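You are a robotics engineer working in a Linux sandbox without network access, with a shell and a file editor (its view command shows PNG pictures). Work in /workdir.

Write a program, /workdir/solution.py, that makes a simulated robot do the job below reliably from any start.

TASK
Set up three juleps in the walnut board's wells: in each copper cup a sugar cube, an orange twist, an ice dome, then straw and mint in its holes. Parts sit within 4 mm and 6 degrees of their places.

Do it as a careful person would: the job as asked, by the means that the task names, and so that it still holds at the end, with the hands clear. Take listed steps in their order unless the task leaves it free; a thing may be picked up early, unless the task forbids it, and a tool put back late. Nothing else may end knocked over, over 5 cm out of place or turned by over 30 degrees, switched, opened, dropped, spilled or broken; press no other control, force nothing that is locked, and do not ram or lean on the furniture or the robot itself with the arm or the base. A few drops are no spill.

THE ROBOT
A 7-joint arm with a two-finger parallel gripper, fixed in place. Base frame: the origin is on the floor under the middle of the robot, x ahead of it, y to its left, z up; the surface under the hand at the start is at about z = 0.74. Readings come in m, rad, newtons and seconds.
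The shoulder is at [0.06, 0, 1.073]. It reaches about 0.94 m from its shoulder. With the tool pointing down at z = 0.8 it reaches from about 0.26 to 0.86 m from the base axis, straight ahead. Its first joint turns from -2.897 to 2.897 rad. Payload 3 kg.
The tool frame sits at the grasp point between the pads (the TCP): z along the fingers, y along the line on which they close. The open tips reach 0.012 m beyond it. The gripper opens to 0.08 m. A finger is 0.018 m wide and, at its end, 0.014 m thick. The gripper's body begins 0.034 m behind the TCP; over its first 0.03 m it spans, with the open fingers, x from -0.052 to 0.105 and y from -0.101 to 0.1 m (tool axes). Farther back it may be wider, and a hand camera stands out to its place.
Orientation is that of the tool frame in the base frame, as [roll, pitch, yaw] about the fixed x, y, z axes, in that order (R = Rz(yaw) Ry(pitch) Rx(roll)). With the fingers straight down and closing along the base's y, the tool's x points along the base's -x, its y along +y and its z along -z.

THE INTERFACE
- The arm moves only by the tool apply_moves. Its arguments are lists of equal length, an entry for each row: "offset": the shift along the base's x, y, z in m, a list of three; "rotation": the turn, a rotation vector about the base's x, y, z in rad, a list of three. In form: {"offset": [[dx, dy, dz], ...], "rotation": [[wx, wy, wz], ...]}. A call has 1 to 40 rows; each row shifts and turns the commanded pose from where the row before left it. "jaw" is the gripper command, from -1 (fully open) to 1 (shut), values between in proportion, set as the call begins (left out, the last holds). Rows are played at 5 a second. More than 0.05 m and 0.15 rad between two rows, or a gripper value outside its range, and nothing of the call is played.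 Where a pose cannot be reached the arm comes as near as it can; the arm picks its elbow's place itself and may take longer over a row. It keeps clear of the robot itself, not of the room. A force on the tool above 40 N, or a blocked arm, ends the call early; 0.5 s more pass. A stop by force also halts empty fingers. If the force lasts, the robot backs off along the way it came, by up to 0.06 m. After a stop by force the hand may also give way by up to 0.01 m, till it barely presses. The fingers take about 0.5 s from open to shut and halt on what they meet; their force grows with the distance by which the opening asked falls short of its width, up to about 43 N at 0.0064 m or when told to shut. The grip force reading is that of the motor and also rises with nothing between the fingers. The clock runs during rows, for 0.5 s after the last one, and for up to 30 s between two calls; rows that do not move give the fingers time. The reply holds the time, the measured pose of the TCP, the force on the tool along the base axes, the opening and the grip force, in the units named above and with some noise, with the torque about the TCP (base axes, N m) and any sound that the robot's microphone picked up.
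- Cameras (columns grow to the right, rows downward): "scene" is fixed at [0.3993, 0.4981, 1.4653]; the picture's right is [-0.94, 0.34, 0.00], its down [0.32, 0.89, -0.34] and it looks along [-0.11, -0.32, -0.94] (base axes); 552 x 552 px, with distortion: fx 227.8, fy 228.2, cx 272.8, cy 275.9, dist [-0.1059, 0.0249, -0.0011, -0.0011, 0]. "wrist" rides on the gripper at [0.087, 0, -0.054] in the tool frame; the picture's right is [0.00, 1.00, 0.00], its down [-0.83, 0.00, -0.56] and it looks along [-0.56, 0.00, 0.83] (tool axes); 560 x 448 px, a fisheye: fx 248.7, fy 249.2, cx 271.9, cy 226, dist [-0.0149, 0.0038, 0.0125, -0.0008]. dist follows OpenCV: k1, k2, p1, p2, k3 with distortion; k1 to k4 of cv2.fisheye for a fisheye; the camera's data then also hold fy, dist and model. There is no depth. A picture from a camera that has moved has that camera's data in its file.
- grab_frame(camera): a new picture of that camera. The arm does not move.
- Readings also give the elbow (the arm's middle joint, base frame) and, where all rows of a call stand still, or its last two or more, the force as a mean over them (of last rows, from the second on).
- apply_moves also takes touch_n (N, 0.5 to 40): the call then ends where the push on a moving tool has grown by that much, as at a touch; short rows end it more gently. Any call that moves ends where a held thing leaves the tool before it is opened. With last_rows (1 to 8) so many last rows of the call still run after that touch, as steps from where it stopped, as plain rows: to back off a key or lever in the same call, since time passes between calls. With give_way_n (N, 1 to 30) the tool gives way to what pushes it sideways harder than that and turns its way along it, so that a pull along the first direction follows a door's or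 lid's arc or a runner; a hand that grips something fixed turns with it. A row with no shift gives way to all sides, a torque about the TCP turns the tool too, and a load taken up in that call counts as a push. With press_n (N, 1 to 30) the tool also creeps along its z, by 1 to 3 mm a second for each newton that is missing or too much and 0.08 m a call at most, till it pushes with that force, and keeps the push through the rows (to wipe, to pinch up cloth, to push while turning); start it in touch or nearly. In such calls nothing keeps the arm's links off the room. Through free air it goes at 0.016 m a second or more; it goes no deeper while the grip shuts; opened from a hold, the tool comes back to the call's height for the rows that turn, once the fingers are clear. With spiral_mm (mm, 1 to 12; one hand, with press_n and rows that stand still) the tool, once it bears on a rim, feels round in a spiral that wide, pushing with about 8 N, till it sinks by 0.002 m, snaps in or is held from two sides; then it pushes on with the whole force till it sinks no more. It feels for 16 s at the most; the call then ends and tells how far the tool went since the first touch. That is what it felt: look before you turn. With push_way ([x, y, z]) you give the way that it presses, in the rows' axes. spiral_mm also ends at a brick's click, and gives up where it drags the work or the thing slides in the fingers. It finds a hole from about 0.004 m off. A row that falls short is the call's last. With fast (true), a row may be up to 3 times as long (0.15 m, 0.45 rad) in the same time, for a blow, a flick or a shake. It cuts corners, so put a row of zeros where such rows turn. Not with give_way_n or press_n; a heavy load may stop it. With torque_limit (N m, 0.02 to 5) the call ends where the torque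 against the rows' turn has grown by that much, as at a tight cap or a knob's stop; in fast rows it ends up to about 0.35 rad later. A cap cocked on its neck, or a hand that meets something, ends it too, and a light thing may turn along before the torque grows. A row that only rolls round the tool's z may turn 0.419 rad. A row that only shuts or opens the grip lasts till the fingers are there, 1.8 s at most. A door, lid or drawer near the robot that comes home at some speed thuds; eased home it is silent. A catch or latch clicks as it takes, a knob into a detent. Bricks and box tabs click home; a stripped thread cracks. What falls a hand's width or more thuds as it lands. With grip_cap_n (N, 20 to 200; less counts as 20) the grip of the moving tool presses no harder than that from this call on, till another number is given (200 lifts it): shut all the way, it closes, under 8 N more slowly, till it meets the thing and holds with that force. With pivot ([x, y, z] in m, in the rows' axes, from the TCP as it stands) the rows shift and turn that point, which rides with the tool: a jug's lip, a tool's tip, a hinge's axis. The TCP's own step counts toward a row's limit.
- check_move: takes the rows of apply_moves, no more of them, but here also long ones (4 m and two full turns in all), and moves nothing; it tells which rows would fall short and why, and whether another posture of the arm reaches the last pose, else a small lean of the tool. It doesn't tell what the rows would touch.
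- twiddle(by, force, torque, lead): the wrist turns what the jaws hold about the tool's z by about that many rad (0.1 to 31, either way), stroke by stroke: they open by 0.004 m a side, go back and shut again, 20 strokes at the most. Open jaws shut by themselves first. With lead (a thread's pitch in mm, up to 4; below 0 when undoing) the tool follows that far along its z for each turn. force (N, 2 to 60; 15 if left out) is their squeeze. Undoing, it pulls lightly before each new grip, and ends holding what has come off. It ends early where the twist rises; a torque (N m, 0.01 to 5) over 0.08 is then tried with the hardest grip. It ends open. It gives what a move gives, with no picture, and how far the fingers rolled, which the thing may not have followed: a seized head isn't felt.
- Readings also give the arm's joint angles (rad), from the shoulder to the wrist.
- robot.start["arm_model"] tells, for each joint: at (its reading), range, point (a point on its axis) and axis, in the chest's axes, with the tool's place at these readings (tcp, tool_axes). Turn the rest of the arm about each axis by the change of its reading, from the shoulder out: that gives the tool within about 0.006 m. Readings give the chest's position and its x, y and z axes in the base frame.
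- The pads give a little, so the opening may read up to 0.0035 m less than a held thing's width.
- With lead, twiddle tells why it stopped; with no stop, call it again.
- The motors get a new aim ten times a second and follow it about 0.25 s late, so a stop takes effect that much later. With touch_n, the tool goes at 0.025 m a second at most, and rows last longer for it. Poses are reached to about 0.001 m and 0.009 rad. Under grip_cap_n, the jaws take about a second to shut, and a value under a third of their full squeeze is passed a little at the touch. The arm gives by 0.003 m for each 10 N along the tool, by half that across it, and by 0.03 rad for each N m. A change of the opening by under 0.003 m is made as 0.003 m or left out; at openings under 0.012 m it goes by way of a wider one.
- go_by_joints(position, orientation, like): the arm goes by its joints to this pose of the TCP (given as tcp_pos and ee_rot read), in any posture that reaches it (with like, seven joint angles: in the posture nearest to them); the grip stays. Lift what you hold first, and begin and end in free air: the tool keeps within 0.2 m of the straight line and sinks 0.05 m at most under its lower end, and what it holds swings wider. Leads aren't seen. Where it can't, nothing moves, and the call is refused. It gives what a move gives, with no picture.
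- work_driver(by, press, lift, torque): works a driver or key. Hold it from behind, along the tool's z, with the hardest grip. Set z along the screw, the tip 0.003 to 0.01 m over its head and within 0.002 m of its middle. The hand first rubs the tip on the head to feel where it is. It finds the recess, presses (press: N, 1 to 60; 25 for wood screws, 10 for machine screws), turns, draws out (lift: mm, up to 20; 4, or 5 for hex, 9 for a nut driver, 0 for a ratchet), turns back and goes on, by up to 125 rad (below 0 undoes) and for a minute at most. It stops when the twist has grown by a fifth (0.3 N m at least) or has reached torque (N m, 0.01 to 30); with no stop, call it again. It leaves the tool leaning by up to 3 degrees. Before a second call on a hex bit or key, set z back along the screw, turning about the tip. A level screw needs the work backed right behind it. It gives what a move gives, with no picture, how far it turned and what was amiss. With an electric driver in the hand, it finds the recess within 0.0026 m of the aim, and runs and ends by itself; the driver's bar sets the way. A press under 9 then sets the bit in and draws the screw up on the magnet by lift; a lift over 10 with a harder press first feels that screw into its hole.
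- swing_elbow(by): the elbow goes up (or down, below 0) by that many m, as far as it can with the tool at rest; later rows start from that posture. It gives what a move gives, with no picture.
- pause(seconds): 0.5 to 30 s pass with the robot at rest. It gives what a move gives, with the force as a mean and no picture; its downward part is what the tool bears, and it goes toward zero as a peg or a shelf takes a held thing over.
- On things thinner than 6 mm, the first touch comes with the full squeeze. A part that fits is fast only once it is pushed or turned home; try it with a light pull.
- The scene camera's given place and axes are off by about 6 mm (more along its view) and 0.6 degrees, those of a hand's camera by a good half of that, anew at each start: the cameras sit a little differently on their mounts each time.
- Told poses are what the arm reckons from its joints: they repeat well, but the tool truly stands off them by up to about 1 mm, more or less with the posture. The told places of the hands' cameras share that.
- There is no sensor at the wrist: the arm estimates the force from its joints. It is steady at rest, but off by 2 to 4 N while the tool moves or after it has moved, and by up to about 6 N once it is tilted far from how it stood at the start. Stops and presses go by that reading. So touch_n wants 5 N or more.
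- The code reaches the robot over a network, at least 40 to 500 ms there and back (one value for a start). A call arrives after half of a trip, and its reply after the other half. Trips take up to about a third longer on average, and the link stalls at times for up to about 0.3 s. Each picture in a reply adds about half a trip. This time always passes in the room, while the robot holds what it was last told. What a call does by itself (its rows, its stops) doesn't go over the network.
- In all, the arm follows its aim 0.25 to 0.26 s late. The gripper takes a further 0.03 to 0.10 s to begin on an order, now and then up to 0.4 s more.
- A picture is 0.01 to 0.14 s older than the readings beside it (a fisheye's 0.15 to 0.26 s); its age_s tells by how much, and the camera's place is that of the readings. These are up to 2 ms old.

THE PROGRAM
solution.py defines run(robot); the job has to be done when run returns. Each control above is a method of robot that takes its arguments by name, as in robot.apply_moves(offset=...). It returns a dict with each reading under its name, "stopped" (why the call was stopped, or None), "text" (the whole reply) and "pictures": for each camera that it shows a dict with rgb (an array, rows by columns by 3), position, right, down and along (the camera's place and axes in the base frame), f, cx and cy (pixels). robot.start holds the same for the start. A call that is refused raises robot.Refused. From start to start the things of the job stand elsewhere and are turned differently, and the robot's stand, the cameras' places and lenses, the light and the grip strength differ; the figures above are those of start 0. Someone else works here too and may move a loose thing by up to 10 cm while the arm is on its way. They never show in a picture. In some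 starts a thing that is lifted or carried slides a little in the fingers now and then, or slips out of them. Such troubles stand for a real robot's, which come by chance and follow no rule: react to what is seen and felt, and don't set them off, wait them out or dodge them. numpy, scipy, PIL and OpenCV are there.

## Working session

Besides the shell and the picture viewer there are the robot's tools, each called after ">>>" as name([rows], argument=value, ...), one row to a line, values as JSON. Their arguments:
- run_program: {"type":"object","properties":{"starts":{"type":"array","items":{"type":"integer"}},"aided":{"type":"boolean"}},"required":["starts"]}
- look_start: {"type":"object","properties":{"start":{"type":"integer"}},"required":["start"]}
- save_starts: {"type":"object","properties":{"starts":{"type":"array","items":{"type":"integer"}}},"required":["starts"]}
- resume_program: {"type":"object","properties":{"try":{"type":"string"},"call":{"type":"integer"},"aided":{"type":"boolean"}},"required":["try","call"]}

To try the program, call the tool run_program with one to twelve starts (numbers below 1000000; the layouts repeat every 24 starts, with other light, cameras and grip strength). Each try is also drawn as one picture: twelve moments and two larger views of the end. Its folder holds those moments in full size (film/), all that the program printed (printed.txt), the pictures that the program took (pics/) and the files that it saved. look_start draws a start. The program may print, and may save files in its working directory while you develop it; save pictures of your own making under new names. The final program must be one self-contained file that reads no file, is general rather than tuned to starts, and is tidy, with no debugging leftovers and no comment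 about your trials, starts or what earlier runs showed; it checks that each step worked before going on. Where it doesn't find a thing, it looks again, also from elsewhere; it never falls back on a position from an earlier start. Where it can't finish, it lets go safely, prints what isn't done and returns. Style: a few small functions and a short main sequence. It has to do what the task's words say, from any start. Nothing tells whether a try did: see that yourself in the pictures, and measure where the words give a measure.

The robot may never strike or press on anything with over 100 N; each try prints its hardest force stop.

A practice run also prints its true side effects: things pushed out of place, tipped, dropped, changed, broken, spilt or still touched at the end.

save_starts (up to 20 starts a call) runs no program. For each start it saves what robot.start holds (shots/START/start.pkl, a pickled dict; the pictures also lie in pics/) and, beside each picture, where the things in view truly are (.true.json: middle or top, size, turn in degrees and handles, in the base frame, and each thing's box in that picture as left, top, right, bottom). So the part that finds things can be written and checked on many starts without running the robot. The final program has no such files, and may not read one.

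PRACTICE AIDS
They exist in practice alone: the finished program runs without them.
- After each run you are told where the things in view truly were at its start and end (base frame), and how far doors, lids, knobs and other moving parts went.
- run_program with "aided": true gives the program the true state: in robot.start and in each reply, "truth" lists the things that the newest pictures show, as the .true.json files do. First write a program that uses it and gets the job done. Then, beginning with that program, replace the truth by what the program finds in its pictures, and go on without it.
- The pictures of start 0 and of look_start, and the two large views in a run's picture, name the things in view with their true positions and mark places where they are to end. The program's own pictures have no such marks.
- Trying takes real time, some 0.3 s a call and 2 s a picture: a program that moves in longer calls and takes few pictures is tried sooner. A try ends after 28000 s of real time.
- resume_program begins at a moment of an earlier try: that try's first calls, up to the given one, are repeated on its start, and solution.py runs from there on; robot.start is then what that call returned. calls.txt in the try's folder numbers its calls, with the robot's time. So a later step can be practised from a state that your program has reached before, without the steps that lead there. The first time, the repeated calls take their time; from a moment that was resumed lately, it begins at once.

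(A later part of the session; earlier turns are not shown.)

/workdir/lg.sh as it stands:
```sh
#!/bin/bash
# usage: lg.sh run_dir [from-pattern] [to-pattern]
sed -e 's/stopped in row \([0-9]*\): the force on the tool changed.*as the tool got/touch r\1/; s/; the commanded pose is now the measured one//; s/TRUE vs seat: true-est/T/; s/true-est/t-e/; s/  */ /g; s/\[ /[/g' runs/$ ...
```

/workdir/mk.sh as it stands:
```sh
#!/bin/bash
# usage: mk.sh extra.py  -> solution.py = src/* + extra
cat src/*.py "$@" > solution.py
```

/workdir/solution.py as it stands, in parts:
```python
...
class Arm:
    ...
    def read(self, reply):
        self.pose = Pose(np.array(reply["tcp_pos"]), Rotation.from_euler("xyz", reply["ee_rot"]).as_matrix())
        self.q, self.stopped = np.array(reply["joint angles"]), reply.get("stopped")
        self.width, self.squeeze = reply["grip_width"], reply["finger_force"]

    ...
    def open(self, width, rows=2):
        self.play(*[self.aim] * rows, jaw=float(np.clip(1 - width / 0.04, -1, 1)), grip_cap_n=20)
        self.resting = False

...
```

```bash
cd /workdir && cat src/k_job.py
```

```text
# ------------------------------------------------------------------ taking a part

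def look_closely(counter, part, yaw):
    """Measures a loose part from near by; raises Trouble if it isn't where it was."""
    hand, kind = counter.hand, part.kind
    hand.open(max(kind.opening, 0.05))
    pictures = hand.look_round(part.middle + 0.04 * UP * (kind in (CUP, DOME, STRAW)), yaw, 0.2 if kind is MINT else 0.16)
    if kind in (STRAW, MINT) and part.way[2] > 0.9:
        seen = sure([fit_planted(kind, pictures, part.pose(HOLE_DEPTH * UP) - HOLE_DEPTH * UP)], 0.6)
    else:
        seen = find(kind, pictures, part.middle, 0.02)
    seen = [other for other in seen if np.linalg.norm(other.middle - part.middle) < 0.006 and other.way @ part.way > 0.99]
    if not seen:
        counter.look_about([kind], part.middle)
        raise Trouble(f"the {kind.name} isn't where it was")
    spin = turn_vector(seen[0].pose.R.T @ part.pose.R)[2]
    part.pose = seen[0].pose.spun(spin - wrap(spin, 2 * np.pi / max(kind.turns, 2)) * (kind.turns != ROUND))


def approach(hand, part, grasp):
    hand.open(part.kind.opening)
    hand.travel((part.pose @ grasp).backed(0.04))
    hand.raise_elbow()


def take(counter, part, grasp):
    """Goes the last way to a part and grips it. Fingers that land on the dish's rim try again, less wide open."""
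    hand, kind, goal = counter.hand, part.kind, part.pose @ grasp
    try:
        arrived = hand.feel(goal)
        if not arrived and kind in (CUBE, TWIST) and np.linalg.norm(hand.pose.p - goal.p) < 0.006:
            hand.go(hand.aim.backed(0.0005))
            hand.open(kind.width + 0.004)
            arrived = hand.feel(goal)
        if not arrived:
            if np.linalg.norm(hand.pose.p - goal.p) > {MINT: 0.007, TWIST: 0.0045}.get(kind, 0.003):
                raise Trouble(f"the fingers met something beside the {kind.name}")
            hand.go(hand.aim.backed(0.0005))
        hand.grip(part, grasp)
    except Trouble:
        counter.planner.shunned.append(goal)
        hand.open(kind.opening)
        hand.move(goal.backed(0.04), stride=0.015)
        raise
    counter.refresh()


def lift(hand):
    rise = 0.03 if hand.load.kind in (CUP, DOME) else 0.05
    hand.go(hand.aim.shifted(0.008 * UP), hand.aim.shifted(rise * UP), stride=0.015)
    hand.snap()


def fetch(counter, part, grasp):
    """Looks at a loose part and takes it, if it still lies there when the hand arrives."""
    hand = counter.hand
    for _ in range(2):
        look_closely(counter, part, hand.joints.split(part.pose @ grasp)[1])
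        approach(hand, part, grasp)
        if still_shows(hand.snap(), part):
            break
    take(counter, part, grasp)
    lift(hand)


def showings(hand, pose):
    """Tool poses, turned like this one, that show the foot of the load against bare marble.
    The first are those to which the way is short and, for a cup, low."""
    low, shape, options = pose.R @ hand.held(0.015 * UP), hand.shape(), []
    sight, rough = low - pose.R @ LENS, thinned(shape, 0.012)
    for spot in hand.relief.open_spots()[:14]:
        nears = (Pose(spot + sight * height / sight[2] - low, pose.R) for height in (0.05, 0.08, 0.12))
        for near in islice((near for near in nears if hand.headroom(near, shape) <= 0), 1):
            height = near.p[2] + hand.clearance(rough, hand.aim, near, pose)[0] if hand.load.kind is CUP else 0.0
            options.append((apart(spot, pose.p) + 5 * height, near))
    return (near for _, near in sorted(options, key=lambda option: option[0]) if hand.joints.solve(near) is not None)


def measure_load(hand, pose):
    """Finds out how a cup, straw or stalk hangs from the fingers while the tool is turned like this pose."""
    kind = hand.load.kind
    for near in islice(chain([pose] * (kind is MINT), showings(hand, pose)), 4):
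        hand.travel(near)
        picture = hand.snap()
        guess = picture.tool @ hand.held
        seen = fit_held_cup(picture, guess) if kind is CUP else fit_held(picture, kind, guess)
        if seen.quality > 0.65:
            hand.held = picture.tool.inverse() @ seen.pose
            return
    raise Trouble(f"the {kind.name} doesn't hang as it should")


def set_down(counter, pose):
    """Lowers the load to a pose on the counter and leaves it there."""
    hand = counter.hand
    goal = clear_of_counter(pose @ hand.held.inverse(), parting(hand.load.kind))
    hand.travel(goal.shifted(0.04 * UP))
    hand.feel(goal)
    hand.release()
    counter.refresh()


def put_back(counter):
    """Takes the load back to where it came from."""
    hand, part = counter.hand, counter.hand.load
    if part.kind in (STRAW, MINT) and part.way[2] > 0.9:
        depth = HOLE_DEPTH if part.foot[2] > COUNTER + 0.03 else BLOCK_DEPTH
        upright = turn(swing(part.way, UP)) @ part.pose.R
        thread_in(hand, Pose(part.pose(depth / 2 * UP) - depth / 2 * UP, upright), depth)
        hand.release()
    else:
        set_down(counter, part.pose)


def laying_place(counter, stalk, grasp):
    """A pose on the bare counter in which a stalk that is held so can be left, and then be taken from beyond its leaves."""
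    planner, best = counter.planner.among(counter.things(stalk)), (np.inf, None)
    for spot, yaw in product(planner.relief.open_spots()[:16], ALL_ROUND[::2]):
        if best[0] > 0.5:
            laid = Part(MINT, spot + 0.003 * UP - 0.07 * heading(yaw), yaw, unit(heading(yaw) + 0.12 * UP)).pose
            rolled = min((laid.spun(angle) for angle in ALL_ROUND), key=lambda pose: (pose @ grasp).R[2, 2])
            cost = 3 * planner.relief.fine(laid(skin(MINT, 0.004)) + 0.005 * UP)
            for pose in (laid @ grasp_on(MINT, 0.75, 0.0), clear_of_counter(rolled @ grasp, MINT.opening)):
                cost += planner.best([(pose, 0.0)], MINT.opening)[0] if cost < best[0] else 0.0
            best = min(best, (cost, rolled), key=lambda option: option[0])
    if best[0] == np.inf:
        raise Missing("there is no room to lay a mint stalk out")
    return best[1]


def lay_out(counter, stalk, grasp):
    """Lays a stalk that is in the way, or hard to get at, on the bare counter."""
    hand, place = counter.hand, laying_place(counter, stalk, grasp)
    fetch(counter, stalk, grasp)
    set_down(counter, place)
    counter.note(MINT, hand.look_round(stalk.middle, hand.joints.split(hand.aim)[1], 0.22), stalk.middle, 0.06)
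    counter.refresh()


def make_room(counter, kind, seat, host, cost):
    """Lays out a stalk if that makes it easier to bring a part of this kind; tells whether it did."""
    parts = [part for part in counter.loose if part.kind is kind]
    stalks = [stalk for stalk in counter.loose if stalk.kind is MINT
              and (kind is MINT or any(counter.plan(part, seat, host, stalk)[0] < cost - 1.5 for part in parts
                                       if apart(part.middle, stalk.middle) < 0.2))]
    options = [(*counter.choose(crown_grasps(stalk), stalk), stalk) for stalk in stalks]
    risk, grasp, stalk = min(options, key=lambda option: option[0], default=(np.inf, None, None))
    if risk < cost - 1:
        lay_out(counter, stalk, grasp)
    return risk < cost - 1


def uncover(counter):
    """Takes away the stalks that lie across the dish, and looks for what they have hidden."""
    for stalk in counter.lying_stalks():
        stem = stalk.pose(np.outer(np.linspace(0, STICK, 60), UP))
        under = stem[counter.hand.relief.dish_rim[counter.hand.relief.cells(stem)] > 0]
        grasp = counter.choose(crown_grasps(stalk), stalk)[1] if len(under) else None
        if grasp:
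            lay_out(counter, stalk, grasp)
            counter.look_about((CUBE, TWIST), under.mean(0))


# ------------------------------------------------------------------ putting a part in its place

def over(hand, seat, height):
    """The tool's pose that holds its load this high over where it is let go."""
    return release_pose(hand.load.kind, seat, hand.held.inverse()).shifted(height * UP)


def feel_in(hand, seat, depth):
    """Lowers the load into an opening this deep; tells whether it went in, and else lifts it off the rim again."""
    hand.settle(seat)
    hand.feel(hand.aim.shifted(UP * (over(hand, seat, 0.0).p[2] - hand.aim.p[2])))
    hand.snap()
    if hand.pose.p[2] - over(hand, seat, 0.0).p[2] < 0.005:
        return True
    sunk = seat.p[2] + depth - (hand.pose @ hand.held).p[2]
    slid = np.clip(sunk - 0.001, -0.003, 0.03 if hand.load.kind is STRAW else 0.003)
    hand.held = hand.held.shifted(slid * hand.held.R[:, 2])
    hand.go(hand.aim.shifted(UP * (0.01 + max(sunk - slid, 0.0))))
    return False


def edge_in(hand, seat):
    """Lowers a cup aslant until its low edge dips into the well, leads that edge to the wall and lets the rest follow."""
    def lower(height):
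        return hand.feel(hand.aim.shifted(UP * (seat.p[2] + height - (hand.pose @ hand.held).p[2])))

    away = -unit(at_height(hand.aim.R[:, 0], 0.0))
    options = [(lead, Pose(seat.p, turn(0.12 * np.cross(UP, lead)) @ seat.R)) for lead in (away, -away)]
    lead, aslant = min(options, key=lambda option: hand.joints.solve(over(hand, option[1], 0.0)) is None)
    hand.go(over(hand, aslant.shifted(-0.002 * lead), WELL_DEPTH + 0.007))
    hand.settle(aslant.shifted(-0.002 * lead))
    if lower(WELL_DEPTH + 0.001):
        hand.go(hand.aim.shifted(0.003 * lead), stride=0.0015)
        hand.settle(aslant.shifted(0.0013 * lead))
        if lower(0.0045):
            hand.feel(over(hand, seat, 0.003), over(hand, seat, 0.0))
    hand.snap()
    return (hand.pose @ hand.held).p[2] - seat.p[2] < 0.0035


def set_cup(hand, seat):
    """Centres a cup over its well by sight and lowers it in, trying a little to either side if it catches."""
    for aside in (0.0, 0.0008, -0.0008):
        measure_load(hand, over(hand, seat, 0.0))
        hand.travel(over(hand, seat, WELL_DEPTH + 0.018))
        hand.go(over(hand, seat, WELL_DEPTH + 0.008))
        if edge_in(hand, fit_well(hand.snap(), seat).shifted(aside * hand.aim.R[:, 1])):
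            return
        hand.go(hand.aim.shifted(0.025 * UP))
    raise Trouble("a cup catches on the edge of its well")


def set_dome(hand, seat):
    depth = CUP_HEIGHT - DOME.seat[2]
    hand.travel(over(hand, seat, depth + 0.01))
    for aside in 0.002 * np.vstack([np.zeros(3), circle(4)]):
        hand.snap()
        hand.go(over(hand, seat.shifted(aside), depth - 0.002))
        if feel_in(hand, seat.shifted(aside), depth):
            return
    raise Trouble("an ice dome catches on its cup's rim")


def drop_in(hand, seat):
    """Holds a cube or twist just over its cup; a cube so level that it won't tumble as it lands."""
    hand.travel(over(hand, seat, 0.02))
    hand.snap()
    hand.go(over(hand, seat, 0.009))
    if hand.load.kind is CUBE:
        hand.level(over(hand, seat, 0.0).R)
    hand.feel(hand.aim.shifted(over(hand, seat, 0.0).p - hand.pose.p))
    hand.snap()
    if hand.load.kind is TWIST and hand.width < hand.span - 0.0003:
        raise Trouble("a twist has rolled between the fingers")


def thread_in(hand, seat, depth=HOLE_DEPTH):
    """Feeds a straw or stalk into its hole, having measured how it hangs from the fingers."""
    for aside in 0.0012 * np.vstack([np.zeros((2, 3)), circle(6)]):
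        measure_load(hand, over(hand, seat, 0.09))
        height = seat.p[2] + depth + 0.006 - (over(hand, seat, 0.0) @ hand.held).p[2]
        hand.travel(over(hand, seat, height + 0.012))
        hand.go(over(hand, seat.shifted(aside), height))
        hand.snap()
        if feel_in(hand, seat.shifted(aside), depth):
            return
    raise Trouble(f"the {hand.load.kind.name} doesn't find its hole")


def within_hole(stalk, seat):
    """Makes a stalk as it was seen agree with the play in its hole; gives the hole's floor as it must lie then."""
    rim = seat.inverse()(stalk.pose(HOLE_DEPTH * UP)) * [1, 1, 0]
    foot = rim + np.clip(seat.inverse()(stalk.foot) - rim, -2 * HOLE_PLAY, 2 * HOLE_PLAY) * [1, 1, 0]
    stalk.pose = hung(MINT, stalk.pose, seat(foot), seat(rim + HOLE_DEPTH * UP)).pose
    return Pose(seat(np.clip(0.0, np.maximum(foot, rim) - HOLE_PLAY, np.minimum(foot, rim) + HOLE_PLAY)), seat.R)


def grasps_from_above(stalk, hole):
    """Tool poses that take a planted stalk by its leaves with the fingers clear of the straw, each with a cost."""
    axes = turn(swing(UP, stalk.way)) @ hole.R
    return [(Pose(stalk.pose(CROWN * UP) - aside * axes[:, 0], axes @ turn(lean) @ facing(side + yaw)).backed(0.004),
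             abs(yaw) + 100 * aside + 4 * np.linalg.norm(lean))
            for side, yaw, aside, lean in product((0.0, np.pi), (0.0, 0.25, -0.25, 0.5, -0.5), (0.0, 0.003, 0.006),
                                                  np.vstack([np.zeros(3), 0.15 * circle(4), 0.3 * circle(4)]))]


def stand_up(counter, stalk, well):
    """Leans a planted stalk lightly on a wall of its hole, since it won't stay upright: on the side that brings it
    nearer to its place. The dome slides in its cup, so the stalk's foot first nudges it the other way."""
    hand, seat, place = counter.hand, counter.seat(MINT, well), counter.place(MINT, well)
    off = (counter.placed[well][CUP].foot - counter.place(CUP, well).p) @ place.R
    wall = place.R[:, 0] * (1 if off[0] < -0.0003 else -1)
    middle = at_height(place([off[0], off[1] / 2, 0.0]) - 0.001 * wall, seat.p[2])

    def leaning(out):
        rim = middle + out * wall + HOLE_DEPTH * UP
        return hung(MINT, stalk.pose, rim - HOLE_DEPTH * UP - HOLE_PLAY * wall, rim).pose.shifted(0.003 * UP)

    grasp = counter.choose(grasps_from_above(stalk, seat), stalk)[1]
    if not grasp:
        raise Missing("there is no room to stand a mint stalk up")
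    approach(hand, stalk, grasp)
    take(counter, stalk, grasp)
    crown = hand.pose(hand.pose.inverse()(stalk.pose(CROWN * UP)) * [1, 0, 1])
    hand.held = hand.pose.inverse() @ hung(MINT, stalk.pose, stalk.foot, crown).pose
    hand.go(hand.aim.shifted(0.003 * UP), leaning(0.0) @ hand.held.inverse(), stride=0.004)
    hand.go(leaning(HOLE_PLAY - 0.001) @ hand.held.inverse(), stride=0.002)
    hand.settle(leaning(HOLE_PLAY - 0.001))
    hand.go(hand.aim.shifted(0.0013 * wall), stride=0.0007)
    hand.go(hand.aim.shifted(UP * (seat.p[2] - 0.0002 - (hand.pose @ hand.held).p[2])))
    hand.snap()
    hand.release()


def deliver(counter, part, seat):
    hand, kind = counter.hand, part.kind
    {CUP: set_cup, CUBE: drop_in, TWIST: drop_in, DOME: set_dome}.get(kind, thread_in)(hand, seat)
    hand.release()
    part.pose = seat


def bring(counter, kind, well):
    """Takes the handiest loose part of a kind to its seat at a well."""
    seat, host = counter.seat(kind, well), counter.host(kind, well)
    if kind in (CUBE, TWIST):
        uncover(counter)
    if not any(part.kind is kind for part in counter.loose):
        counter.search([kind], counter.sweep(-0.03))
    plans = [(*counter.plan(part, seat, host), part) for part in counter.loose if part.kind is kind]
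    if not plans:
        raise Missing(f"no {kind.name} can be found")
    cost, grasp, spin, part = min(plans, key=lambda option: option[0])
    if cost > 3.5 and make_room(counter, kind, seat, host, cost):
        return
    if cost == np.inf:
        raise Missing(f"the {kind.name} is out of reach")
    fetch(counter, part, grasp)
    deliver(counter, part, seat.spun(spin))
    counter.loose.remove(part)
    counter.placed[well][kind] = part
    counter.refresh()


def reseat(counter, part, seat):
    """Lifts a cup, dome or straw that sits badly, and puts it in again."""
    cost, grasp, spin = counter.plan(part, seat)
    if cost == np.inf:
        raise Missing(f"the {part.kind.name} sits badly and is out of reach")
    approach(counter.hand, part, grasp)
    take(counter, part, grasp)
    lift(counter.hand)
    deliver(counter, part, seat.spun(spin))


# ------------------------------------------------------------------ nudging what lies in a cup

def peering_pose(hand, floor, yaw):
    """A pose that has the camera look down into a cup, past the stalk in hand."""
    shape, stem, options = hand.shape(), hand.held(np.outer(np.linspace(0, STICK, 20), UP)) - LENS, []
    for aside, tilt, roll in product((0, 0.8, -0.8, 1.6, -1.6), (0.1, -0.1), (0, 0.3, -0.3, 0.55, -0.55)):
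        R = turn(roll * heading(yaw + aside)) @ facing(yaw + aside, tilt)
        pose = Pose(floor(0.15 * UP) - R @ LENS, R)
        pose = pose.shifted(UP * max(hand.headroom(pose, shape), 0.0))
        if unit(stem @ R.T)[:, 2].min() > -np.cos(0.22):
            options.append((pose(LENS)[2] + 0.01 * (abs(aside) + abs(roll)), pose))
    postures = ((hand.joints.solve(pose), cost, pose) for cost, pose in options)
    options = [(cost + 0.03 * hand.joints.unease(q), pose) for q, cost, pose in postures if q is not None]
    if not options:
        raise Missing("a cup can't be looked into with a stalk in hand")
    return min(options, key=lambda option: option[0])[1]


def take_poker(counter, floor):
    """Takes a mint stalk; gives a pose of the tool from which to work with it on a floor, or None if room had to be made."""
    plans = [(*counter.planner.among(counter.things(stalk)).poker(stalk, floor.shifted(POKE_HEIGHT * UP)), stalk)
             for stalk in counter.lying_stalks()]
    cost, grasp, axes, stalk = min(plans, key=lambda option: option[0], default=(np.inf, None, None, None))
    if cost > 4.2 and make_room(counter, MINT, None, None, cost):
        return None
    if cost == np.inf:
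        raise Missing("there is no stalk at hand to nudge with")
    fetch(counter, stalk, grasp)
    return Pose(floor(0.225 * UP), axes)


def plumb(hand, pose):
    """The tool's axes, nearest to those of this pose, at which the stalk in hand points straight down."""
    measure_load(hand, pose)
    return turn(swing(pose.R @ hand.held.R[:, 2], UP)) @ pose.R


def flat(floor, poses):
    """The places and yaws of poses on a cup's floor."""
    poses = [floor.inverse() @ pose for pose in poses]
    return np.array([complex(*pose.p[:2]) for pose in poses]), np.array([bearing(pose.R[:, 0]) for pose in poses])


def poke(hand, axes, floor, start, end):
    """Lowers the stalk's tip to a cup's floor, pushes from start to end and takes it out again.
    Tells where the push began and ended; it has no end if the tip landed on something."""
    def tip_at(spot, height):
        return Pose(floor([spot.real, spot.imag, POKE_HEIGHT + height]) - axes @ hand.held.p, axes)

    def tip():
        return flat(floor, [hand.pose @ hand.held])[0][0]

    hand.travel(tip_at(start / 2, CUP_HEIGHT + 0.012))
    hand.go(tip_at(start, 0.04), tip_at(start, 0.018))
    hand.settle(tip_at(start, 0.0) @ hand.held)
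    began, ended = tip(), None
    if not hand.feel(hand.aim.shifted(UP * (tip_at(start, 0.0).p - hand.pose.p)[2])):
        sunk = (hand.pose @ hand.held).p[2] - floor.p[2]
        if sunk < 0.007:
            hand.held = hand.held.shifted(-sunk * hand.held.R[:, 2])
            hand.go(hand.aim.shifted(POKE_HEIGHT * UP))
    if (hand.pose @ hand.held).p[2] - floor.p[2] < 0.007:
        began = tip()
        hand.go(hand.aim.shifted(tip_at(end, 0.0).p - tip_at(began, 0.0).p), stride=0.0015)
        ended = tip()
    back = hand.aim.shifted(0.002 * unit(tip_at(start, 0.0).p - tip_at(end, 0.0).p))
    hand.go(back, back.shifted(0.02 * UP), tip_at(end / 2, CUP_HEIGHT + 0.012))
    return began, ended


def nudge(counter, well):
    """Pushes the cube and twist in a cup to their places with the tip of a mint stalk."""
    hand, floor = counter.hand, counter.floor(well)
    kinds = [kind for kind in (CUBE, TWIST) if kind in counter.placed[well]]
    nudger = Nudger(kinds, flat(floor, [counter.place(kind, well) for kind in kinds]), hand.dice)
    pose, last = take_poker(counter, floor), None
    if not pose:
        return
    peering = peering_pose(hand, floor, hand.joints.split(pose)[1])
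    for allowed in np.linspace(0.5, 0.9, 24):
        hand.travel(peering)
        parts = counter.contents(well, [hand.snap()])
        if len(parts) < len(kinds) or max(error(part, counter.place(part.kind, well)) for part in parts) < allowed:
            break
        state = flat(floor, [part.pose for part in parts])
        if last:
            nudger.learn(*last, state)
        stroke = nudger.plan(state)
        last = state, *poke(hand, plumb(hand, pose), floor, *stroke)
    put_back(counter)


def rake(counter, stalk):
    """Pushes a stalk out of a tight or far corner with the tip of another."""
    hand = counter.hand
    look_closely(counter, stalk, hand.joints.azimuth(stalk.middle))
    way = counter.planner.among(counter.things(stalk)).raking(stalk)[1]
    pose = way and take_poker(counter, Pose(way[0], np.eye(3)))
    if pose:
        axes = plumb(hand, pose)
        first, *rest = (Pose(tip - axes @ hand.held.p, axes) for tip in way)
        hand.travel(first.shifted(0.05 * UP))
        hand.raise_elbow()
        if hand.feel(first):
            hand.feel(*rest)
        hand.go(hand.aim.shifted(0.05 * UP), stride=0.02)
        put_back(counter)
        counter.look_about([MINT], stalk.middle)


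def free_corners(counter):
    """Sees to the stalk that is hardest to grip while another is at hand to rake it out; tells whether there was need."""
    stalks = counter.lying_stalks()
    risks = [(*counter.choose(crown_grasps(stalk), stalk), stalk) for stalk in stalks if len(stalks) > 1]
    risk, grasp, stalk = max(risks, key=lambda option: option[0], default=(0.0, None, None))
    if risk > 4.2 and counter.planner.among(counter.things(stalk)).raking(stalk)[0] < risk - 1.5:
        rake(counter, stalk)
    elif risk > 3 and grasp:
        lay_out(counter, stalk, grasp)
    else:
        return False
    return True


# ------------------------------------------------------------------ checking and setting right

def inspect(counter, kind, well):
    """The part as it stands at its seat, or None."""
    hand, seat = counter.hand, counter.seat(kind, well)
    hand.open(max(hand.width, 0.06))
    if kind in (STRAW, MINT):
        yaws = counter.board.yaw + np.array([0.25, 0.75, 1.25, 1.75]) * np.pi
        yaws = sorted(yaws, key=lambda yaw: wrap(yaw - hand.joints.azimuth(seat.p) - 0.8))
        stick = fit_planted(kind, [hand.look(seat.p + 0.195 * UP - 0.1 * heading(yaw), yaw, 0.3) for yaw in yaws], seat.p)
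        return stick if stick.quality > 0.6 else None
    pictures = hand.look_round(seat(kind.outline[-1][0] * UP), hand.joints.split(hand.aim)[1], 0.14)
    return next(iter(find(kind, pictures, seat.p, 0.025, floor=seat.p[2])), None)


def error(part, seat):
    """How far a part is from its seat, as a share of the 4 mm and 6 degrees that are allowed."""
    turned = 0.0 if part.kind.turns == ROUND else wrap(part.yaw - bearing(seat.R[:, 0]), 2 * np.pi / part.kind.turns)
    return max(abs(part.foot[2] - seat.p[2]) / 0.004, apart(part.middle, seat.p) / 0.004, apart(part.foot, seat.p) / 0.004,
               np.hypot(turned, np.arccos(min(part.way[2], 1.0))) / np.radians(6))


def check_contents(counter, kind, well, leniency):
    """Looks into a cup; tells whether what lies there is in its place, and else nudges it."""
    counter.hand.open(0.06)
    parts = counter.contents(well, counter.hand.look_round(counter.floor(well)(0.01 * UP), counter.board.yaw + np.pi / 2, 0.14, 0.06))
    if not any(part.kind is kind for part in parts):
        raise Missing(f"the {kind.name} doesn't show in its cup")
    if max(error(part, counter.place(part.kind, well)) for part in parts) < 0.72 + leniency:
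        return True
    nudge(counter, well)
    return False


def check(counter, kind, well, leniency):
    """Looks at a part that has been put in; tells whether it is in its place, and else tries to set it right."""
    seen = inspect(counter, kind, well)
    if kind is CUP and not (seen and apart(seen.foot, counter.place(CUP, well).p) < 0.0017):
        counter.follow_board()
    part, seat, place = counter.placed[well][kind], counter.seat(kind, well), counter.place(kind, well)
    if not seen:
        del counter.placed[well][kind]
        counter.look_about([kind], seat.p)
        raise Trouble(f"the {kind.name} didn't arrive in its place")
    part.pose = seen.face(counter.board.yaw).pose if kind.turns != ROUND else seen.pose
    seat = within_hole(part, seat) if kind is MINT else seat
    counter.refresh()
    if max(error(part, seat), error(part, place)) < (0.86 if kind in (STRAW, MINT) else 0.7) + leniency:
        return True
    if kind is MINT:
        stand_up(counter, part, well)
    else:
        reseat(counter, part, seat)
    return False


def recover(counter, kind, well):
    """Frees the hand after a trouble, and finds out where things have got to."""
    hand, part = counter.hand, counter.hand.load
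    if part and hand.holds(part.kind):
        with suppress(Trouble):
            put_back(counter)
    if hand.load:
        spot, hand.load = hand.pose.p, None
        hand.open(parting(part.kind))
        hand.move(hand.aim.backed(0.04))
        if part in counter.loose:
            counter.loose.remove(part)
            if part.kind is kind and apart(spot, counter.seat(kind, well).p) < 0.03:
                counter.placed[well][kind] = part
            else:
                counter.look_about([part.kind], spot)
    if part and part.kind is CUP:
        counter.follow_board()


def advance(counter, kind, well, leniency):
    """Takes the next step to get a part of a kind into its place at a well; tells whether it is there."""
    if kind in counter.placed[well]:
        return (check_contents if kind in (CUBE, TWIST) else check)(counter, kind, well, leniency)
    if not (kind is MINT and leniency < 0.06 and free_corners(counter)):
        bring(counter, kind, well)
    return False


def fit(counter, kind, well, least=0.0):
    """Works at a part until it is in its place, asking a little less of it each time; tells whether it got there."""
    troubled = False
    for leniency in np.linspace(least, 0.13, 14):
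        try:
            if troubled:
                troubled = False
                recover(counter, kind, well)
            if advance(counter, kind, well, leniency):
                return True
        except Trouble as trouble:
            print(f"trouble: {trouble}")
            troubled = True
            if isinstance(trouble, Missing):
                break
    with suppress(Trouble):
        recover(counter, kind, well)
    return False


def set_up(counter):
    """Builds the juleps layer by layer; gives what is left undone. A part that failed gets a second go,
    and the stalks, which a touch can shift, a second look."""
    undone = []
    for kind in KINDS[1:]:
        wells = [well for well in (2, 1, 0) if counter.host(kind, well)]
        again = [well for well in wells if not fit(counter, kind, well) or kind is MINT]
        failed = [well for well in again if not fit(counter, kind, well, 0.1)]
        undone += [f"the {kind.name} of julep {well + 1}" for well in range(3) if well in failed or well not in wells]
    return undone


def run(robot):
    hand = Hand(robot)
    try:
        counter = survey(hand)
    except Trouble as trouble:
        print(f"not done: all three juleps, since {trouble}")
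        return
    for missing in set_up(counter):
        print(f"not done: {missing}")
    with suppress(Trouble):
        hand.travel(Pose(at_height(counter.board.foot, 1.1), facing(counter.far)))
        hand.snap()
```

```bash
cd /workdir && for s in 74 107 108 113 114 21 75 101 112 73; do echo "== $s"; ./lg.sh 054_start$s | grep -E "stalks|raking|RAKED|board|slipped|Trouble" | cut -c1-220 | head -14; done; cat exp/log.py; cat sm.sh
```

```text
== 74
76  survey mount [8.1 -1.3 -2.5 0.9 -2.3 0.6] [('cup', 3), ('cube', 3), ('twist', 3), ('dome', 3), ('straw', 3), ('mint', 3)] board -14
132  board t-e [0.1 0.1 11. ] yaw 0 tilt 0
132  stalks [array([574., 305., 762.]), array([615., 678., 755.]), array([535., 689., 755.])] [np.float64(0.57), np.float64(0.79), np.float64(-0.62)]
141  raking [580.3 642.1 749.3] 8.8 [-43.5 -84.6 0. ]
170  RAKED [580.3 642.1 749.3]
170  stalks [array([614., 676., 755.]), array([535., 689., 755.]), array([430., 279., 754.])] [np.float64(0.79), np.float64(-0.62), np.float64(0.56)]
177  raking [580.2 642.2 749. ] 11.1 [-29.9 22.3 0. ]
218  RAKED [580.2 642.2 749. ]
218  stalks [array([430., 279., 755.]), array([534., 690., 753.]), array([604., 685., 755.])] [np.float64(0.56), np.float64(-0.63), np.float64(0.18)]
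225  raking [556.7 675.8 749.1] 9.7 [-83.1 -15.4 0. ]
266  RAKED [556.7 675.8 749.1]
266  stalks [array([429., 279., 756.]), array([530., 692., 755.]), array([527., 659., 755.])] [np.float64(0.56), np.float64(-0.66), np.float64(-0.05)]
== 107
78  survey mount [-0.2 0.1 -1.5 1. -0.5 1. ] [('cup', 3), ('cube', 3), ('twist', 3), ('dome', 3), ('straw', 3), ('mint', 3)] board 1
140  board t-e [0.4 -0.9 11. ] yaw 0 tilt 0
140  stalks [array([620., 476., 755.]), array([456., 255., 754.]), array([646., 615., 755.])] [np.float64(2.35), np.float64(0.68), np.float64(-0.07)]
147  raking [596.9 618. 753.7] 12.6 [-2.5 37.4 0. ]
190  RAKED [596.9 618. 753.7]
190  stalks [array([620., 476., 755.]), array([455., 254., 758.]), array([643., 625., 755.])] [np.float64(2.35), np.float64(0.67), np.float64(-0.7)]
197  raking [605.8 655.8 748.1] 12.7 [-27.8 -24.9 0. ]
238  RAKED [605.8 655.8 748.1]
238  stalks [array([620., 476., 755.]), array([455., 252., 755.]), array([637., 615., 755.])] [np.float64(2.35), np.float64(0.65), np.float64(-0.17)]
245  raking [588.7 622.5 749.2] 11.6 [-30.7 -57.8 0. ]
287  RAKED [588.7 622.5 749.2]
287  stalks [array([620., 476., 755.]), array([454., 253., 756.]), array([584., 552., 755.])] [np.float64(2.35), np.float64(0.65), np.float64(-1.09)]
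== 108
76  survey mount [1. 4.6 0.7 -3.4 -1. -1.6] [('cup', 3), ('cube', 3), ('twist', 3), ('dome', 3), ('straw', 3), ('mint', 3)] board 3
157  board t-e [0.3 -0.3 11. ] yaw -0 tilt 0
157  stalks [array([662., 542., 755.]), array([339., 306., 755.]), array([492., 683., 756.])] [np.float64(-0.42), np.float64(2.57), np.float64(-0.88)]
164  raking [617.4 561.8 750.5] 14.0 [-43.8 -48.7 0. ]
208  RAKED [617.4 561.8 750.5]
208  stalks [array([340., 306., 756.]), array([492., 683., 756.]), array([673., 517., 756.])] [np.float64(2.57), np.float64(-0.88), np.float64(0.12)]
215  raking [625.4 511.8 749.9] 7.9 [-78.3 57. 0. ]
247  RAKED [625.4 511.8 749.9]
247  stalks [array([492., 683., 756.]), array([672., 517., 756.]), array([515., 139., 756.])] [np.float64(-0.88), np.float64(0.12), np.float64(1.04)]
254  raking [625.3 511.9 750.1] 7.8 [-78.3 57. 0. ]
286  RAKED [625.3 511.9 750.1]
286  stalks [array([492., 683., 756.]), array([672., 517., 756.]), array([531., 123., 756.])] [np.float64(-0.88), np.float64(0.12), np.float64(0.53)]
== 113
78  survey mount [0.8 -4.2 -5.5 1.7 -0.8 7.7] [('cup', 3), ('cube', 3), ('twist', 3), ('dome', 3), ('straw', 3), ('mint', 3)] board 0
143  board t-e [0.2 0.3 11. ] yaw 0 tilt 0
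143  stalks [array([401., 164., 754.]), array([812., 189., 754.]), array([708., -175., 755.])] [np.float64(2.33), np.float64(-1.08), np.float64(-0.24)]
150  raking [788.6 232.1 749.2] 1.7 [-17.2 93.6 0. ]
191  RAKED [788.6 232.1 749.2]
191  stalks [array([402., 162., 754.]), array([708., -175., 755.]), array([791., 225., 755.])] [np.float64(2.34), np.float64(-0.24), np.float64(-0.94)]
198  raking [761.7 264.6 749. ] 2.0 [-2. 62.4 0. ]
239  RAKED [761.7 264.6 749. ]
239  stalks [array([401., 164., 755.]), array([708., -175., 755.]), array([781., 240., 755.])] [np.float64(2.34), np.float64(-0.24), np.float64(-0.87)]
248  raking [658.7 -162.8 750. ] 2.4 [-13.7 -34.7 0. ]
294  stalks [array([401., 163., 756.]), array([705., -174., 756.]), array([781., 240., 755.])] [np.float64(2.33), np.float64(-0.24), np.float64(-0.87)]
== 114
78  survey mount [6.4 -2.9 1.6 2. -2.1 10.4] [('cup', 3), ('cube', 3), ('twist', 3), ('dome', 3), ('straw', 3), ('mint', 3)] board -3
137  board t-e [0.8 0.4 11. ] yaw -0 tilt 0
137  stalks [array([780., -4., 755.]), array([577., -162., 755.]), array([421., -15., 756.])] [np.float64(-1.47), np.float64(-3.1), np.float64(-1.36)]
144  raking [775. 43.8 749.4] 12.5 [-37.3 1.5 0. ]
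187  RAKED [775. 43.8 749.4]
187  stalks [array([577., -162., 755.]), array([421., -14., 755.]), array([753., -11., 755.])] [np.float64(-3.1), np.float64(-1.36), np.float64(-1.28)]
194  raking [740.1 32.4 749.3] 12.9 [33.8 15.6 0. ]
235  RAKED [740.1 32.4 749.3]
235  stalks [array([577., -162., 755.]), array([420., -15., 755.]), array([763., -6., 755.])] [np.float64(-3.1), np.float64(-1.36), np.float64(-1.95)]
244  raking [780.8 38.6 749.8] 12.6 [-32.4 18.5 0. ]
280  RAKED [780.8 38.6 749.8]
280  stalks [array([577., -162., 755.]), array([419., -14., 756.]), array([753., -1., 754.])] [np.float64(-3.1), np.float64(-1.36), np.float64(-1.27)]
== 21
76  survey mount [3.6 0.6 0.3 -0.4 -2.2 -1.5] [('cup', 3), ('cube', 3), ('twist', 3), ('dome', 3), ('straw', 3), ('mint', 3)] board -84
170  board t-e [1.7 0. 11. ] yaw 0 tilt 0
230  board t-e [1.7 0. 11. ] yaw 0 tilt 0
230  stalks [array([257., 330., 755.]), array([230., 711., 755.]), array([608., 512., 755.])] [np.float64(-2.81), np.float64(2.05), np.float64(0.6)]
237  raking [568.3 484.4 749.2] 1.7 [-59.2 -74.4 0. ]
267  RAKED [568.3 484.4 749.2]
267  stalks [array([230., 711., 755.]), array([607., 511., 755.]), array([351., 254., 754.])] [np.float64(2.05), np.float64(0.6), np.float64(2.59)]
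== 75
76  survey mount [-3.5 -0.8 2.3 3.4 -1.7 1.3] [('cup', 3), ('cube', 3), ('twist', 3), ('dome', 3), ('straw', 3), ('mint', 3)] board -2
157  board t-e [-0. 0. 11.] yaw -0 tilt 0
157  stalks [array([636., 591., 755.]), array([486., 233., 755.]), array([624., 134., 755.])] [np.float64(2.9), np.float64(-1.58), np.float64(-0.52)]
164  raking [683.8 579.8 749.7] 12.3 [81.5 -49. 0. ]
212  RAKED [683.8 579.8 749.7]
212  stalks [array([485., 235., 756.]), array([624., 134., 755.]), array([671., 582., 756.])] [np.float64(-1.58), np.float64(-0.52), np.float64(2.74)]
219  raking [713.4 564. 750.2] 12.5 [-9.6 -36. 0. ]
264  RAKED [713.4 564. 750.2]
264  stalks [array([485., 236., 756.]), array([624., 134., 755.]), array([665., 561., 754.])] [np.float64(-1.58), np.float64(-0.52), np.float64(2.26)]
== 101
76  survey mount [7.7 0.7 5.3 4.6 -2.4 -0.7] [('cup', 3), ('cube', 3), ('twist', 3), ('dome', 3), ('straw', 3), ('mint', 3)] board 1
132  board t-e [-0.1 -0.3 11. ] yaw 0 tilt 0
132  stalks [array([366., 176., 755.]), array([787., -27., 755.]), array([810., 120., 755.])] [np.float64(2.05), np.float64(-0.84), np.float64(-1.01)]
141  raking [783.6 162. 749.3] 6.4 [-23.7 37.7 0. ]
180  RAKED [783.6 162. 749.3]
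180  stalks [array([368., 174., 755.]), array([787., -26., 755.]), array([790., 159., 755.])] [np.float64(2.06), np.float64(-0.84), np.float64(-1.07)]
187  raking [756.1 8.4 753.6] 16.1 [24.2 28.7 0. ]
226  RAKED [756.1 8.4 753.6]
226  stalks [array([368., 173., 755.]), array([790., 159., 755.]), array([793., -18., 756.])] [np.float64(2.06), np.float64(-1.07), np.float64(-1.53)]
233  raking [791.1 30.6 749.6] 11.4 [-37.1 3.4 0. ]
274  RAKED [791.1 30.6 749.6]
274  stalks [array([369., 172., 755.]), array([790., 159., 755.]), array([775., -22., 755.])] [np.float64(2.06), np.float64(-1.07), np.float64(-1.06)]
== 112
76  survey mount [8.7 -7.8 -2.3 -0.1 -3.2 1.7] [('cup', 3), ('cube', 3), ('twist', 3), ('dome', 3), ('straw', 3), ('mint', 3)] board -77
136  board t-e [0.6 -0.2 11. ] yaw 0 tilt 0
136  stalks [array([780., 173., 757.]), array([349., 4., 755.]), array([806., 176., 756.])] [np.float64(-1.71), np.float64(2.86), np.float64(-0.62)]
145  raking [766.2 204.5 753.1] 13.1 [-21. 59. 0.]
176  RAKED [766.2 204.5 753.1]
176  stalks [array([780., 173., 757.]), array([805., 177., 754.]), array([399., -64., 755.])] [np.float64(-1.71), np.float64(-0.62), np.float64(1.56)]
183  raking [767. 204.7 754. ] 13.3 [-21.2 58.9 0. ]
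225  RAKED [767. 204.7 754. ]
225  stalks [array([398., -63., 754.]), array([767., 178., 755.]), array([791., 191., 755.])] [np.float64(1.56), np.float64(-1.44), np.float64(-0.47)]
232  raking [760.8 225.5 759.2] 15.8 [-41.7 46.5 0. ]
272  RAKED [760.8 225.5 759.2]
272  stalks [array([397., -62., 754.]), array([756., 202., 756.]), array([790., 193., 755.])] [np.float64(1.56), np.float64(-1.66), np.float64(-0.7)]
== 73
76  survey mount [2.5 -1.5 -1.9 4.5 2.6 -5.3] [('cup', 3), ('cube', 3), ('twist', 3), ('dome', 3), ('straw', 3), ('mint', 3)] board 1
136  board t-e [0.6 0.8 11. ] yaw 0 tilt 0
149  stalks [array([314., 266., 755.]), array([253., 459., 755.]), array([632., 573., 755.])] [np.float64(-2.81), np.float64(1.92), np.float64(-0.62)]
156  raking [592.1 602. 749.6] 11.4 [-90.4 29.7 0. ]
186  RAKED [592.1 602. 749.6]
186  stalks [array([314., 266., 755.]), array([631., 574., 755.]), array([476., 173., 755.])] [np.float64(-2.81), np.float64(-0.62), np.float64(0.0)]
196  raking [591.8 601.8 749.1] 11.6 [-90.4 29.7 0. ]
215  PRINT the mint stalk slipped from the fingers
raise  {self.load.kind.name} slipped from the fingers")
<run_path>.Trouble:  mint stalk slipped from the fingers


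# ---------------------------------------------------------------- development log
import pickle, sys, traceback, time
np.set_printoptions(linewidth=200, suppress=True, precision=1)
LOG = dict(frames=[], events=[], calls=[], tag=[], truth={})
_out = open('log.txt', 'w')
def say(*a):
    _print('%4d %6.1f' % (len(LOG['calls']), LOG['calls'][-1]['time_s'] if LOG['calls'] else 0), *a, file=_out, flush=True)
_print = print
def print(*a):
    say('PRINT', *a)
NAMES = {'copper cup': 'cup', 'sugar cube': 'cube', 'orange twist': 'twist', 'ice dome': 'dome', 'straw': 'straw', 'mint stalk': 'mint', 'walnut board': 'board'}
def true_of(part, at=None):
    at = part.middle if at is None else at
    T = [t for t in LOG.get('T', []) if NAMES[part.kind.name] in t['name'] and 'block' not in t['name']]
    return min(T, key=lambda t: np.linalg.norm(t['centre'] - at), default=None)
def versus(part):
    t = true_of(part)
    if t is None: return 'no truth'
    return 'true-est %s yaw %.0f tilt %d' % ((t['centre'] - part.middle) * 1e3, np.degrees(wrap(np.radians(t['yaw']) - part.yaw, 2 * np.pi / part.kind.turns)), t['tilt'])
class Spy:
    def __init__(s, robot): s.r = robot; s.start = robot.start; s.Refused = robot.Refused
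    def __getattr__(s, name):
        f = getattr(s.r, name)
        def call(**k):
            r = f(**k)
            LOG['calls'].append({**{q: r.get(q) for q in ('time_s', 'tcp_pos', 'ee_rot', 'contact_force', 'grip_width', 'finger_force', 'stopped', 'joint angles', 'sound')}, 'name': name, 'tag': '/'.join(LOG['tag'])})
            if r.get('time_s') is None: LOG['calls'][-1]['time_s'] = LOG['calls'][-2]['time_s']
            if name == 'grab_frame': LOG['T'] = r.get('truth', [])
            if r.get('stopped'): say('STOP', '/'.join(LOG['tag']), r['stopped'][:150], r.get('contact_force'), r.get('tcp_pos'))
            if name not in ('grab_frame', 'apply_moves'): say('CALL', name, r['text'][:100].replace('\n', ' '))
            elif 'short' in r['text']: say('SHORT', '/'.join(LOG['tag']), r['text'][:160].replace('\n', ' '))
            if r.get('sound'): say('SOUND', r['sound'])
            return r
        return call
def traced(name, after=None, owner=None):
    f = getattr(owner, name) if owner else globals()[name]
    def g(*a, **k):
        LOG['tag'].append(name)
        try: r = f(*a, **k)
        finally: LOG['tag'].pop()
        if after: after(r, *a, **k)
        return r
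    setattr(owner, name, g) if owner else globals().__setitem__(name, g)
def _frame(r, hand):
    rec = dict(call=len(LOG['calls']), p=hand.pose.p, R=hand.pose.R, width=hand.width, tag='/'.join(LOG['tag']), truth=LOG['T'], step=LOG.get('step'),
               load=hand.load and hand.load.kind.name, held=hand.load and tuple(hand.held), cam={k: v for k, v in r[0].items() if k != 'rgb'})
    LOG['frames'].append(rec); LOG['mount'], LOG['white'] = hand.mount, hand.white
    if hand.load:
        q = Part(hand.load.kind, [0, 0, 0]); q.pose = hand.pose @ hand.held; t = true_of(q)
        if t: say('   held', rec['tag'], 'off', (t['centre'] - q.middle) @ hand.pose.R * 1e3, 'tilt %d/%.0f' % (t['tilt'], np.degrees(np.arccos(min(q.way[2], 1)))), 'yaw %.0f' % np.degrees(wrap(np.radians(t['yaw']) - q.yaw, 2 * np.pi / q.kind.turns)), 'w %.1f f %.1f' % (hand.width * 1e3, hand.squeeze), 'level', turn_vector(q.pose.R @ turn(-q.yaw * UP))[:2] * 1e3 if q.way[2] > 0.99 else '')
def _inspect(r, counter, kind, well):
    seat = counter.place(kind, well); q = Part(kind, seat.p, bearing(seat.R[:, 0]))
    say('   inspect', kind.name, well, 'TRUE vs seat:', versus(q), '| seen', r and ('foot %s mid %s yaw %.1f tilt %.1f q %.2f' % ((r.foot - seat.p) @ seat.R * 1e3, (r.middle - q.middle) @ seat.R * 1e3, np.degrees(wrap(r.yaw - q.yaw, 2 * np.pi / kind.turns)), np.degrees(np.arccos(r.way[2])), r.quality)))
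    LOG['events'].append(('inspect', len(LOG['frames']), kind.name, well, tuple(seat), true_of(q)))
def _survey(c, hand):
    say('survey mount', hand.mount * 1e3, [(NAMES[k.name], sum(p.kind is k for p in c.loose)) for k in KINDS[1:]], 'board %.0f' % np.degrees(wrap(c.board.yaw - c.far + np.pi / 2)))
    LOG['counter'] = c
traced('frame', _frame, Hand)
traced('survey', _survey)
traced('inspect', _inspect)
traced('look_closely', lambda r, c, part, *a: say('   close', versus(part)))
traced('plan', lambda r, c, part, *a, **k: len(a) > 2 or say('   plan', part.middle * 1e3, '%.1f' % r[0], '' if r[1] is None else 'tilt %.2f' % np.arccos(-r[1].R[2, 2])), Counter)
traced('look_about', lambda r, c, kinds, spot: say('   about', [p.middle * 1e3 for p in c.loose if p.kind in kinds]), Counter)
traced('still_shows', lambda r, *a: r or say('   NOT THERE'))
traced('fit_held_cup', lambda r, pic, pose: say('   fit_cup q %.2f' % r.quality, 'moved', (r.foot - pose.p) @ pic.tool.R * 1e3, versus(r)))
def _level(r, h, axes): say('   level', (h.pose.R[:, 2] - axes[:, 2]) * 1e3, (told_axes(LOG['frames'][-1]['cam']).T @ tool_from_camera(h.sights)[0])[:, 2] * 1e3 - axes[:, 2] * 1e3)
traced('level', _level, Hand)
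traced('settle', lambda r, h, goal, *a: say('   settle', (goal.p - (h.pose @ h.held).p)[:2] * 1e3), Hand)
traced('pinch_lightly', lambda r, h, *a: say('   pinch', r, h.width, h.squeeze), Hand)
traced('grip', None, Hand)
traced('fit_held', lambda r, pic, kind, pose: say('   fit_held q %.2f' % r.quality, 'moved', (r.foot - pose.p) @ pic.tool.R * 1e3, versus(r)))
traced('choose', lambda r, c, o, part: say('   choose', part.middle * 1e3, '%.1f' % r[0], r[1] and r[1].inverse()(CROWN * UP) * 1e3), Counter)
traced('lay_out', lambda r, *a: say('   laid out'))
for _n in ('take', 'fetch', 'set_cup', 'set_dome', 'drop_in', 'thread_in', 'stand_up', 'recover', 'measure_load', 'put_back', 'reseat', 'set_down'): traced(_n)
_fit = fit
def fit(counter, kind, well, least=0.0):
    LOG['step'] = (kind.name, well); say('FIT', 'again' if least else '', kind.name, well); return _fit(counter, kind, well, least)
_run = run
def run(robot):
    t = time.time()
    try: _run(Spy(robot))
    except Exception: say(traceback.format_exc()); _print('CRASH')
    say('END real %.0f' % (time.time() - t))
    c = LOG.pop('counter', None)
    if c: LOG.update(middle=c.middle, far=c.far, fixed=c.hand.relief.fixed, counter_map=c.hand.relief.counter, seats={(k.name, w): tuple(c.seat(k, w)) for k in KINDS[1:] for w in range(3) if c.host(k, w)})
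    LOG['sights'] = c and c.hand.sights
    LOG['start'] = {k: v for k, v in robot.start.items() if k != 'pictures'}
    pickle.dump(LOG, open('log.pkl', 'wb'))
traced('fit_well', lambda r, pic, seat: say('   well', ((r.p - seat.p) @ pic.tool.R * 1e3)[:2]))
traced('edge_in', lambda r, *a: r or say('   CAUGHT'))
traced('feel_in', lambda r, *a: r or say('   CAUGHT'))

def _contents(r, c, well, pictures):
    fl = c.floor(well)
    for p in r:
        pl = c.place(p.kind, well)
        say('   see', p.kind.name, 'q %.2f' % p.quality, versus(p), 'err', (p.foot - pl.p) @ pl.R[:, :2] * 1e3, '%.1f' % np.degrees(wrap(p.yaw - bearing(pl.R[:, 0]), 2 * np.pi / p.kind.turns)), 'lens', fl.inverse()(pictures[-1].place) * 1e3)
    LOG['events'].append(('see', len(LOG['frames']), len(pictures), tuple(fl), [(p.kind.name, tuple(p.pose), p.quality) for p in r], [t for t in LOG['T'] if apart(t['centre'], fl.p) < 0.03]))
traced('contents', _contents, Counter)
def _poke(r, hand, axes, floor, s, e):
    X = lambda z: '-' if z is None else '%.1f,%.1f' % (z.real * 1e3, z.imag * 1e3)
    say('   poke', X(s), X(e), 'did', X(r[0]), X(r[1]))
    LOG['events'].append(('poke', len(LOG['frames']), s, e, r, tuple(floor)))
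traced('learn', lambda r, n, *a: say('   learn %.1f,%.1f +-%.1f' % (n.offsets.mean().real * 1e3, n.offsets.mean().imag * 1e3, n.offsets.std() * 1e3)), Nudger)
traced('unwind', lambda r, h, *a: say('   UNWIND'), Hand)
traced('poke', _poke)
traced('poker', lambda r, pl, stalk, seat: say('   poker', stalk.middle * 1e3, '%.1f' % r[0]), Planner)
traced('nudge')
traced('rake', lambda r, c, stalk: say('   RAKED', stalk.middle * 1e3))
traced('raking', lambda r, pl, stalk: say('   raking', stalk.middle * 1e3, '%.1f' % r[0], r[1] and (r[1][-1] - r[1][0]) * 1e3), Planner)
traced('follow_board', lambda r, c: say('   board', versus(c.board)), Counter)
#!/bin/bash
# usage: sm.sh run  -> per start: troubles and last inspection per part
for d in runs/$1_start*; do n=$(basename $d); echo "== $n $(grep END $d/log.txt | awk '{print $1,"calls",$5,"s"}')"
python3 - $d/log.txt <<'P'
import sys,re,collections
step=None; out=collections.OrderedDict(); seen={}; t0={}
for l in open(sys.argv[1]):
    w=l.split()
    if len(w)<3: continue
    if w[2]=='FIT': step=w[-2][:5]+w[-1]; out.setdefault(step,[]); t0[step]=w[0]
    elif w[2]=='PRINT':
        t=' '.join(w[3:]); t=re.sub(r'\b(a|an|the|copper|sugar|orange|ice|stalk) ','',t)[:26]; out.setdefault(step,[]).append('%s:%s'%(w[0],t))
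    elif w[2]=='inspect':
        m=re.search(r'true-est \[(.*?)\] yaw (\S+) tilt (\d+)',l)
        if m:
            v=[float(x) for x in m.group(1).split()]; e=sum(x*x for x in v)**.5; y=0 if step[:3] in('cup','str','sta') or 'straw' in l else abs(float(m.group(2)))
            out[step].append('(%.1f %d %s%s)'%(e,y,m.group(3),' X' if e>4 or y>6 or int(m.group(3))>6 else ''))
        else: out[step].append('(?)')
    elif w[2]=='see':
        m=re.search(r'true-est \[(.*?)\] yaw (\S+) tilt (\d+) err \[(.*?)\] (\S+)',l)
        if m:
            v=[float(x) for x in m.group(4).split()]; e=sum(x*x for x in v)**.5; tl=int(m.group(3)); tl=abs((tl+45)%90-45) if w[4]=='cube' else tl
            seen.setdefault(step,{})[w[4]]='(%s %.1f %d %d%s)'%(w[4][0],e,abs(float(m.group(5))),tl,' X' if e>3.5 or abs(float(m.group(5)))>5.5 or tl>5 else '')
    elif 'Traceback' in l: out.setdefault(step,[]).append('CRASH')
    elif w[2]=='laid': out[step].append('laid')
    elif w[2]=='poke': out[step].append('poke')
    elif w[2]=='UNWIND' and step: pass
    elif w[2]=='CAUGHT': out[step].append('c')
for k,v in out.items():
    if k in seen: v=v+[''.join(seen[k].values())]
    if len(v)!=1 or 'X' in v[0] or v[0][0]!='(':
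        r=[]
        for x in v:
            key=x.split(':')[-1]
            if r and r[-1][1]==key: r[-1][2]+=1
            else: r.append([x,key,1])
        print('  ',k,'@'+t0.get(k,''),' '.join(x+('*%d'%n if n>1 else '') for x,_,n in r)[:330])
P
done
```

```bash
cd /workdir && ./mk.sh exp/log.py && python3 -c "import ast;ast.parse(open('solution.py').read())" && rm -rf src_055 && cp -r src src_055
```

```text
(no output)
```

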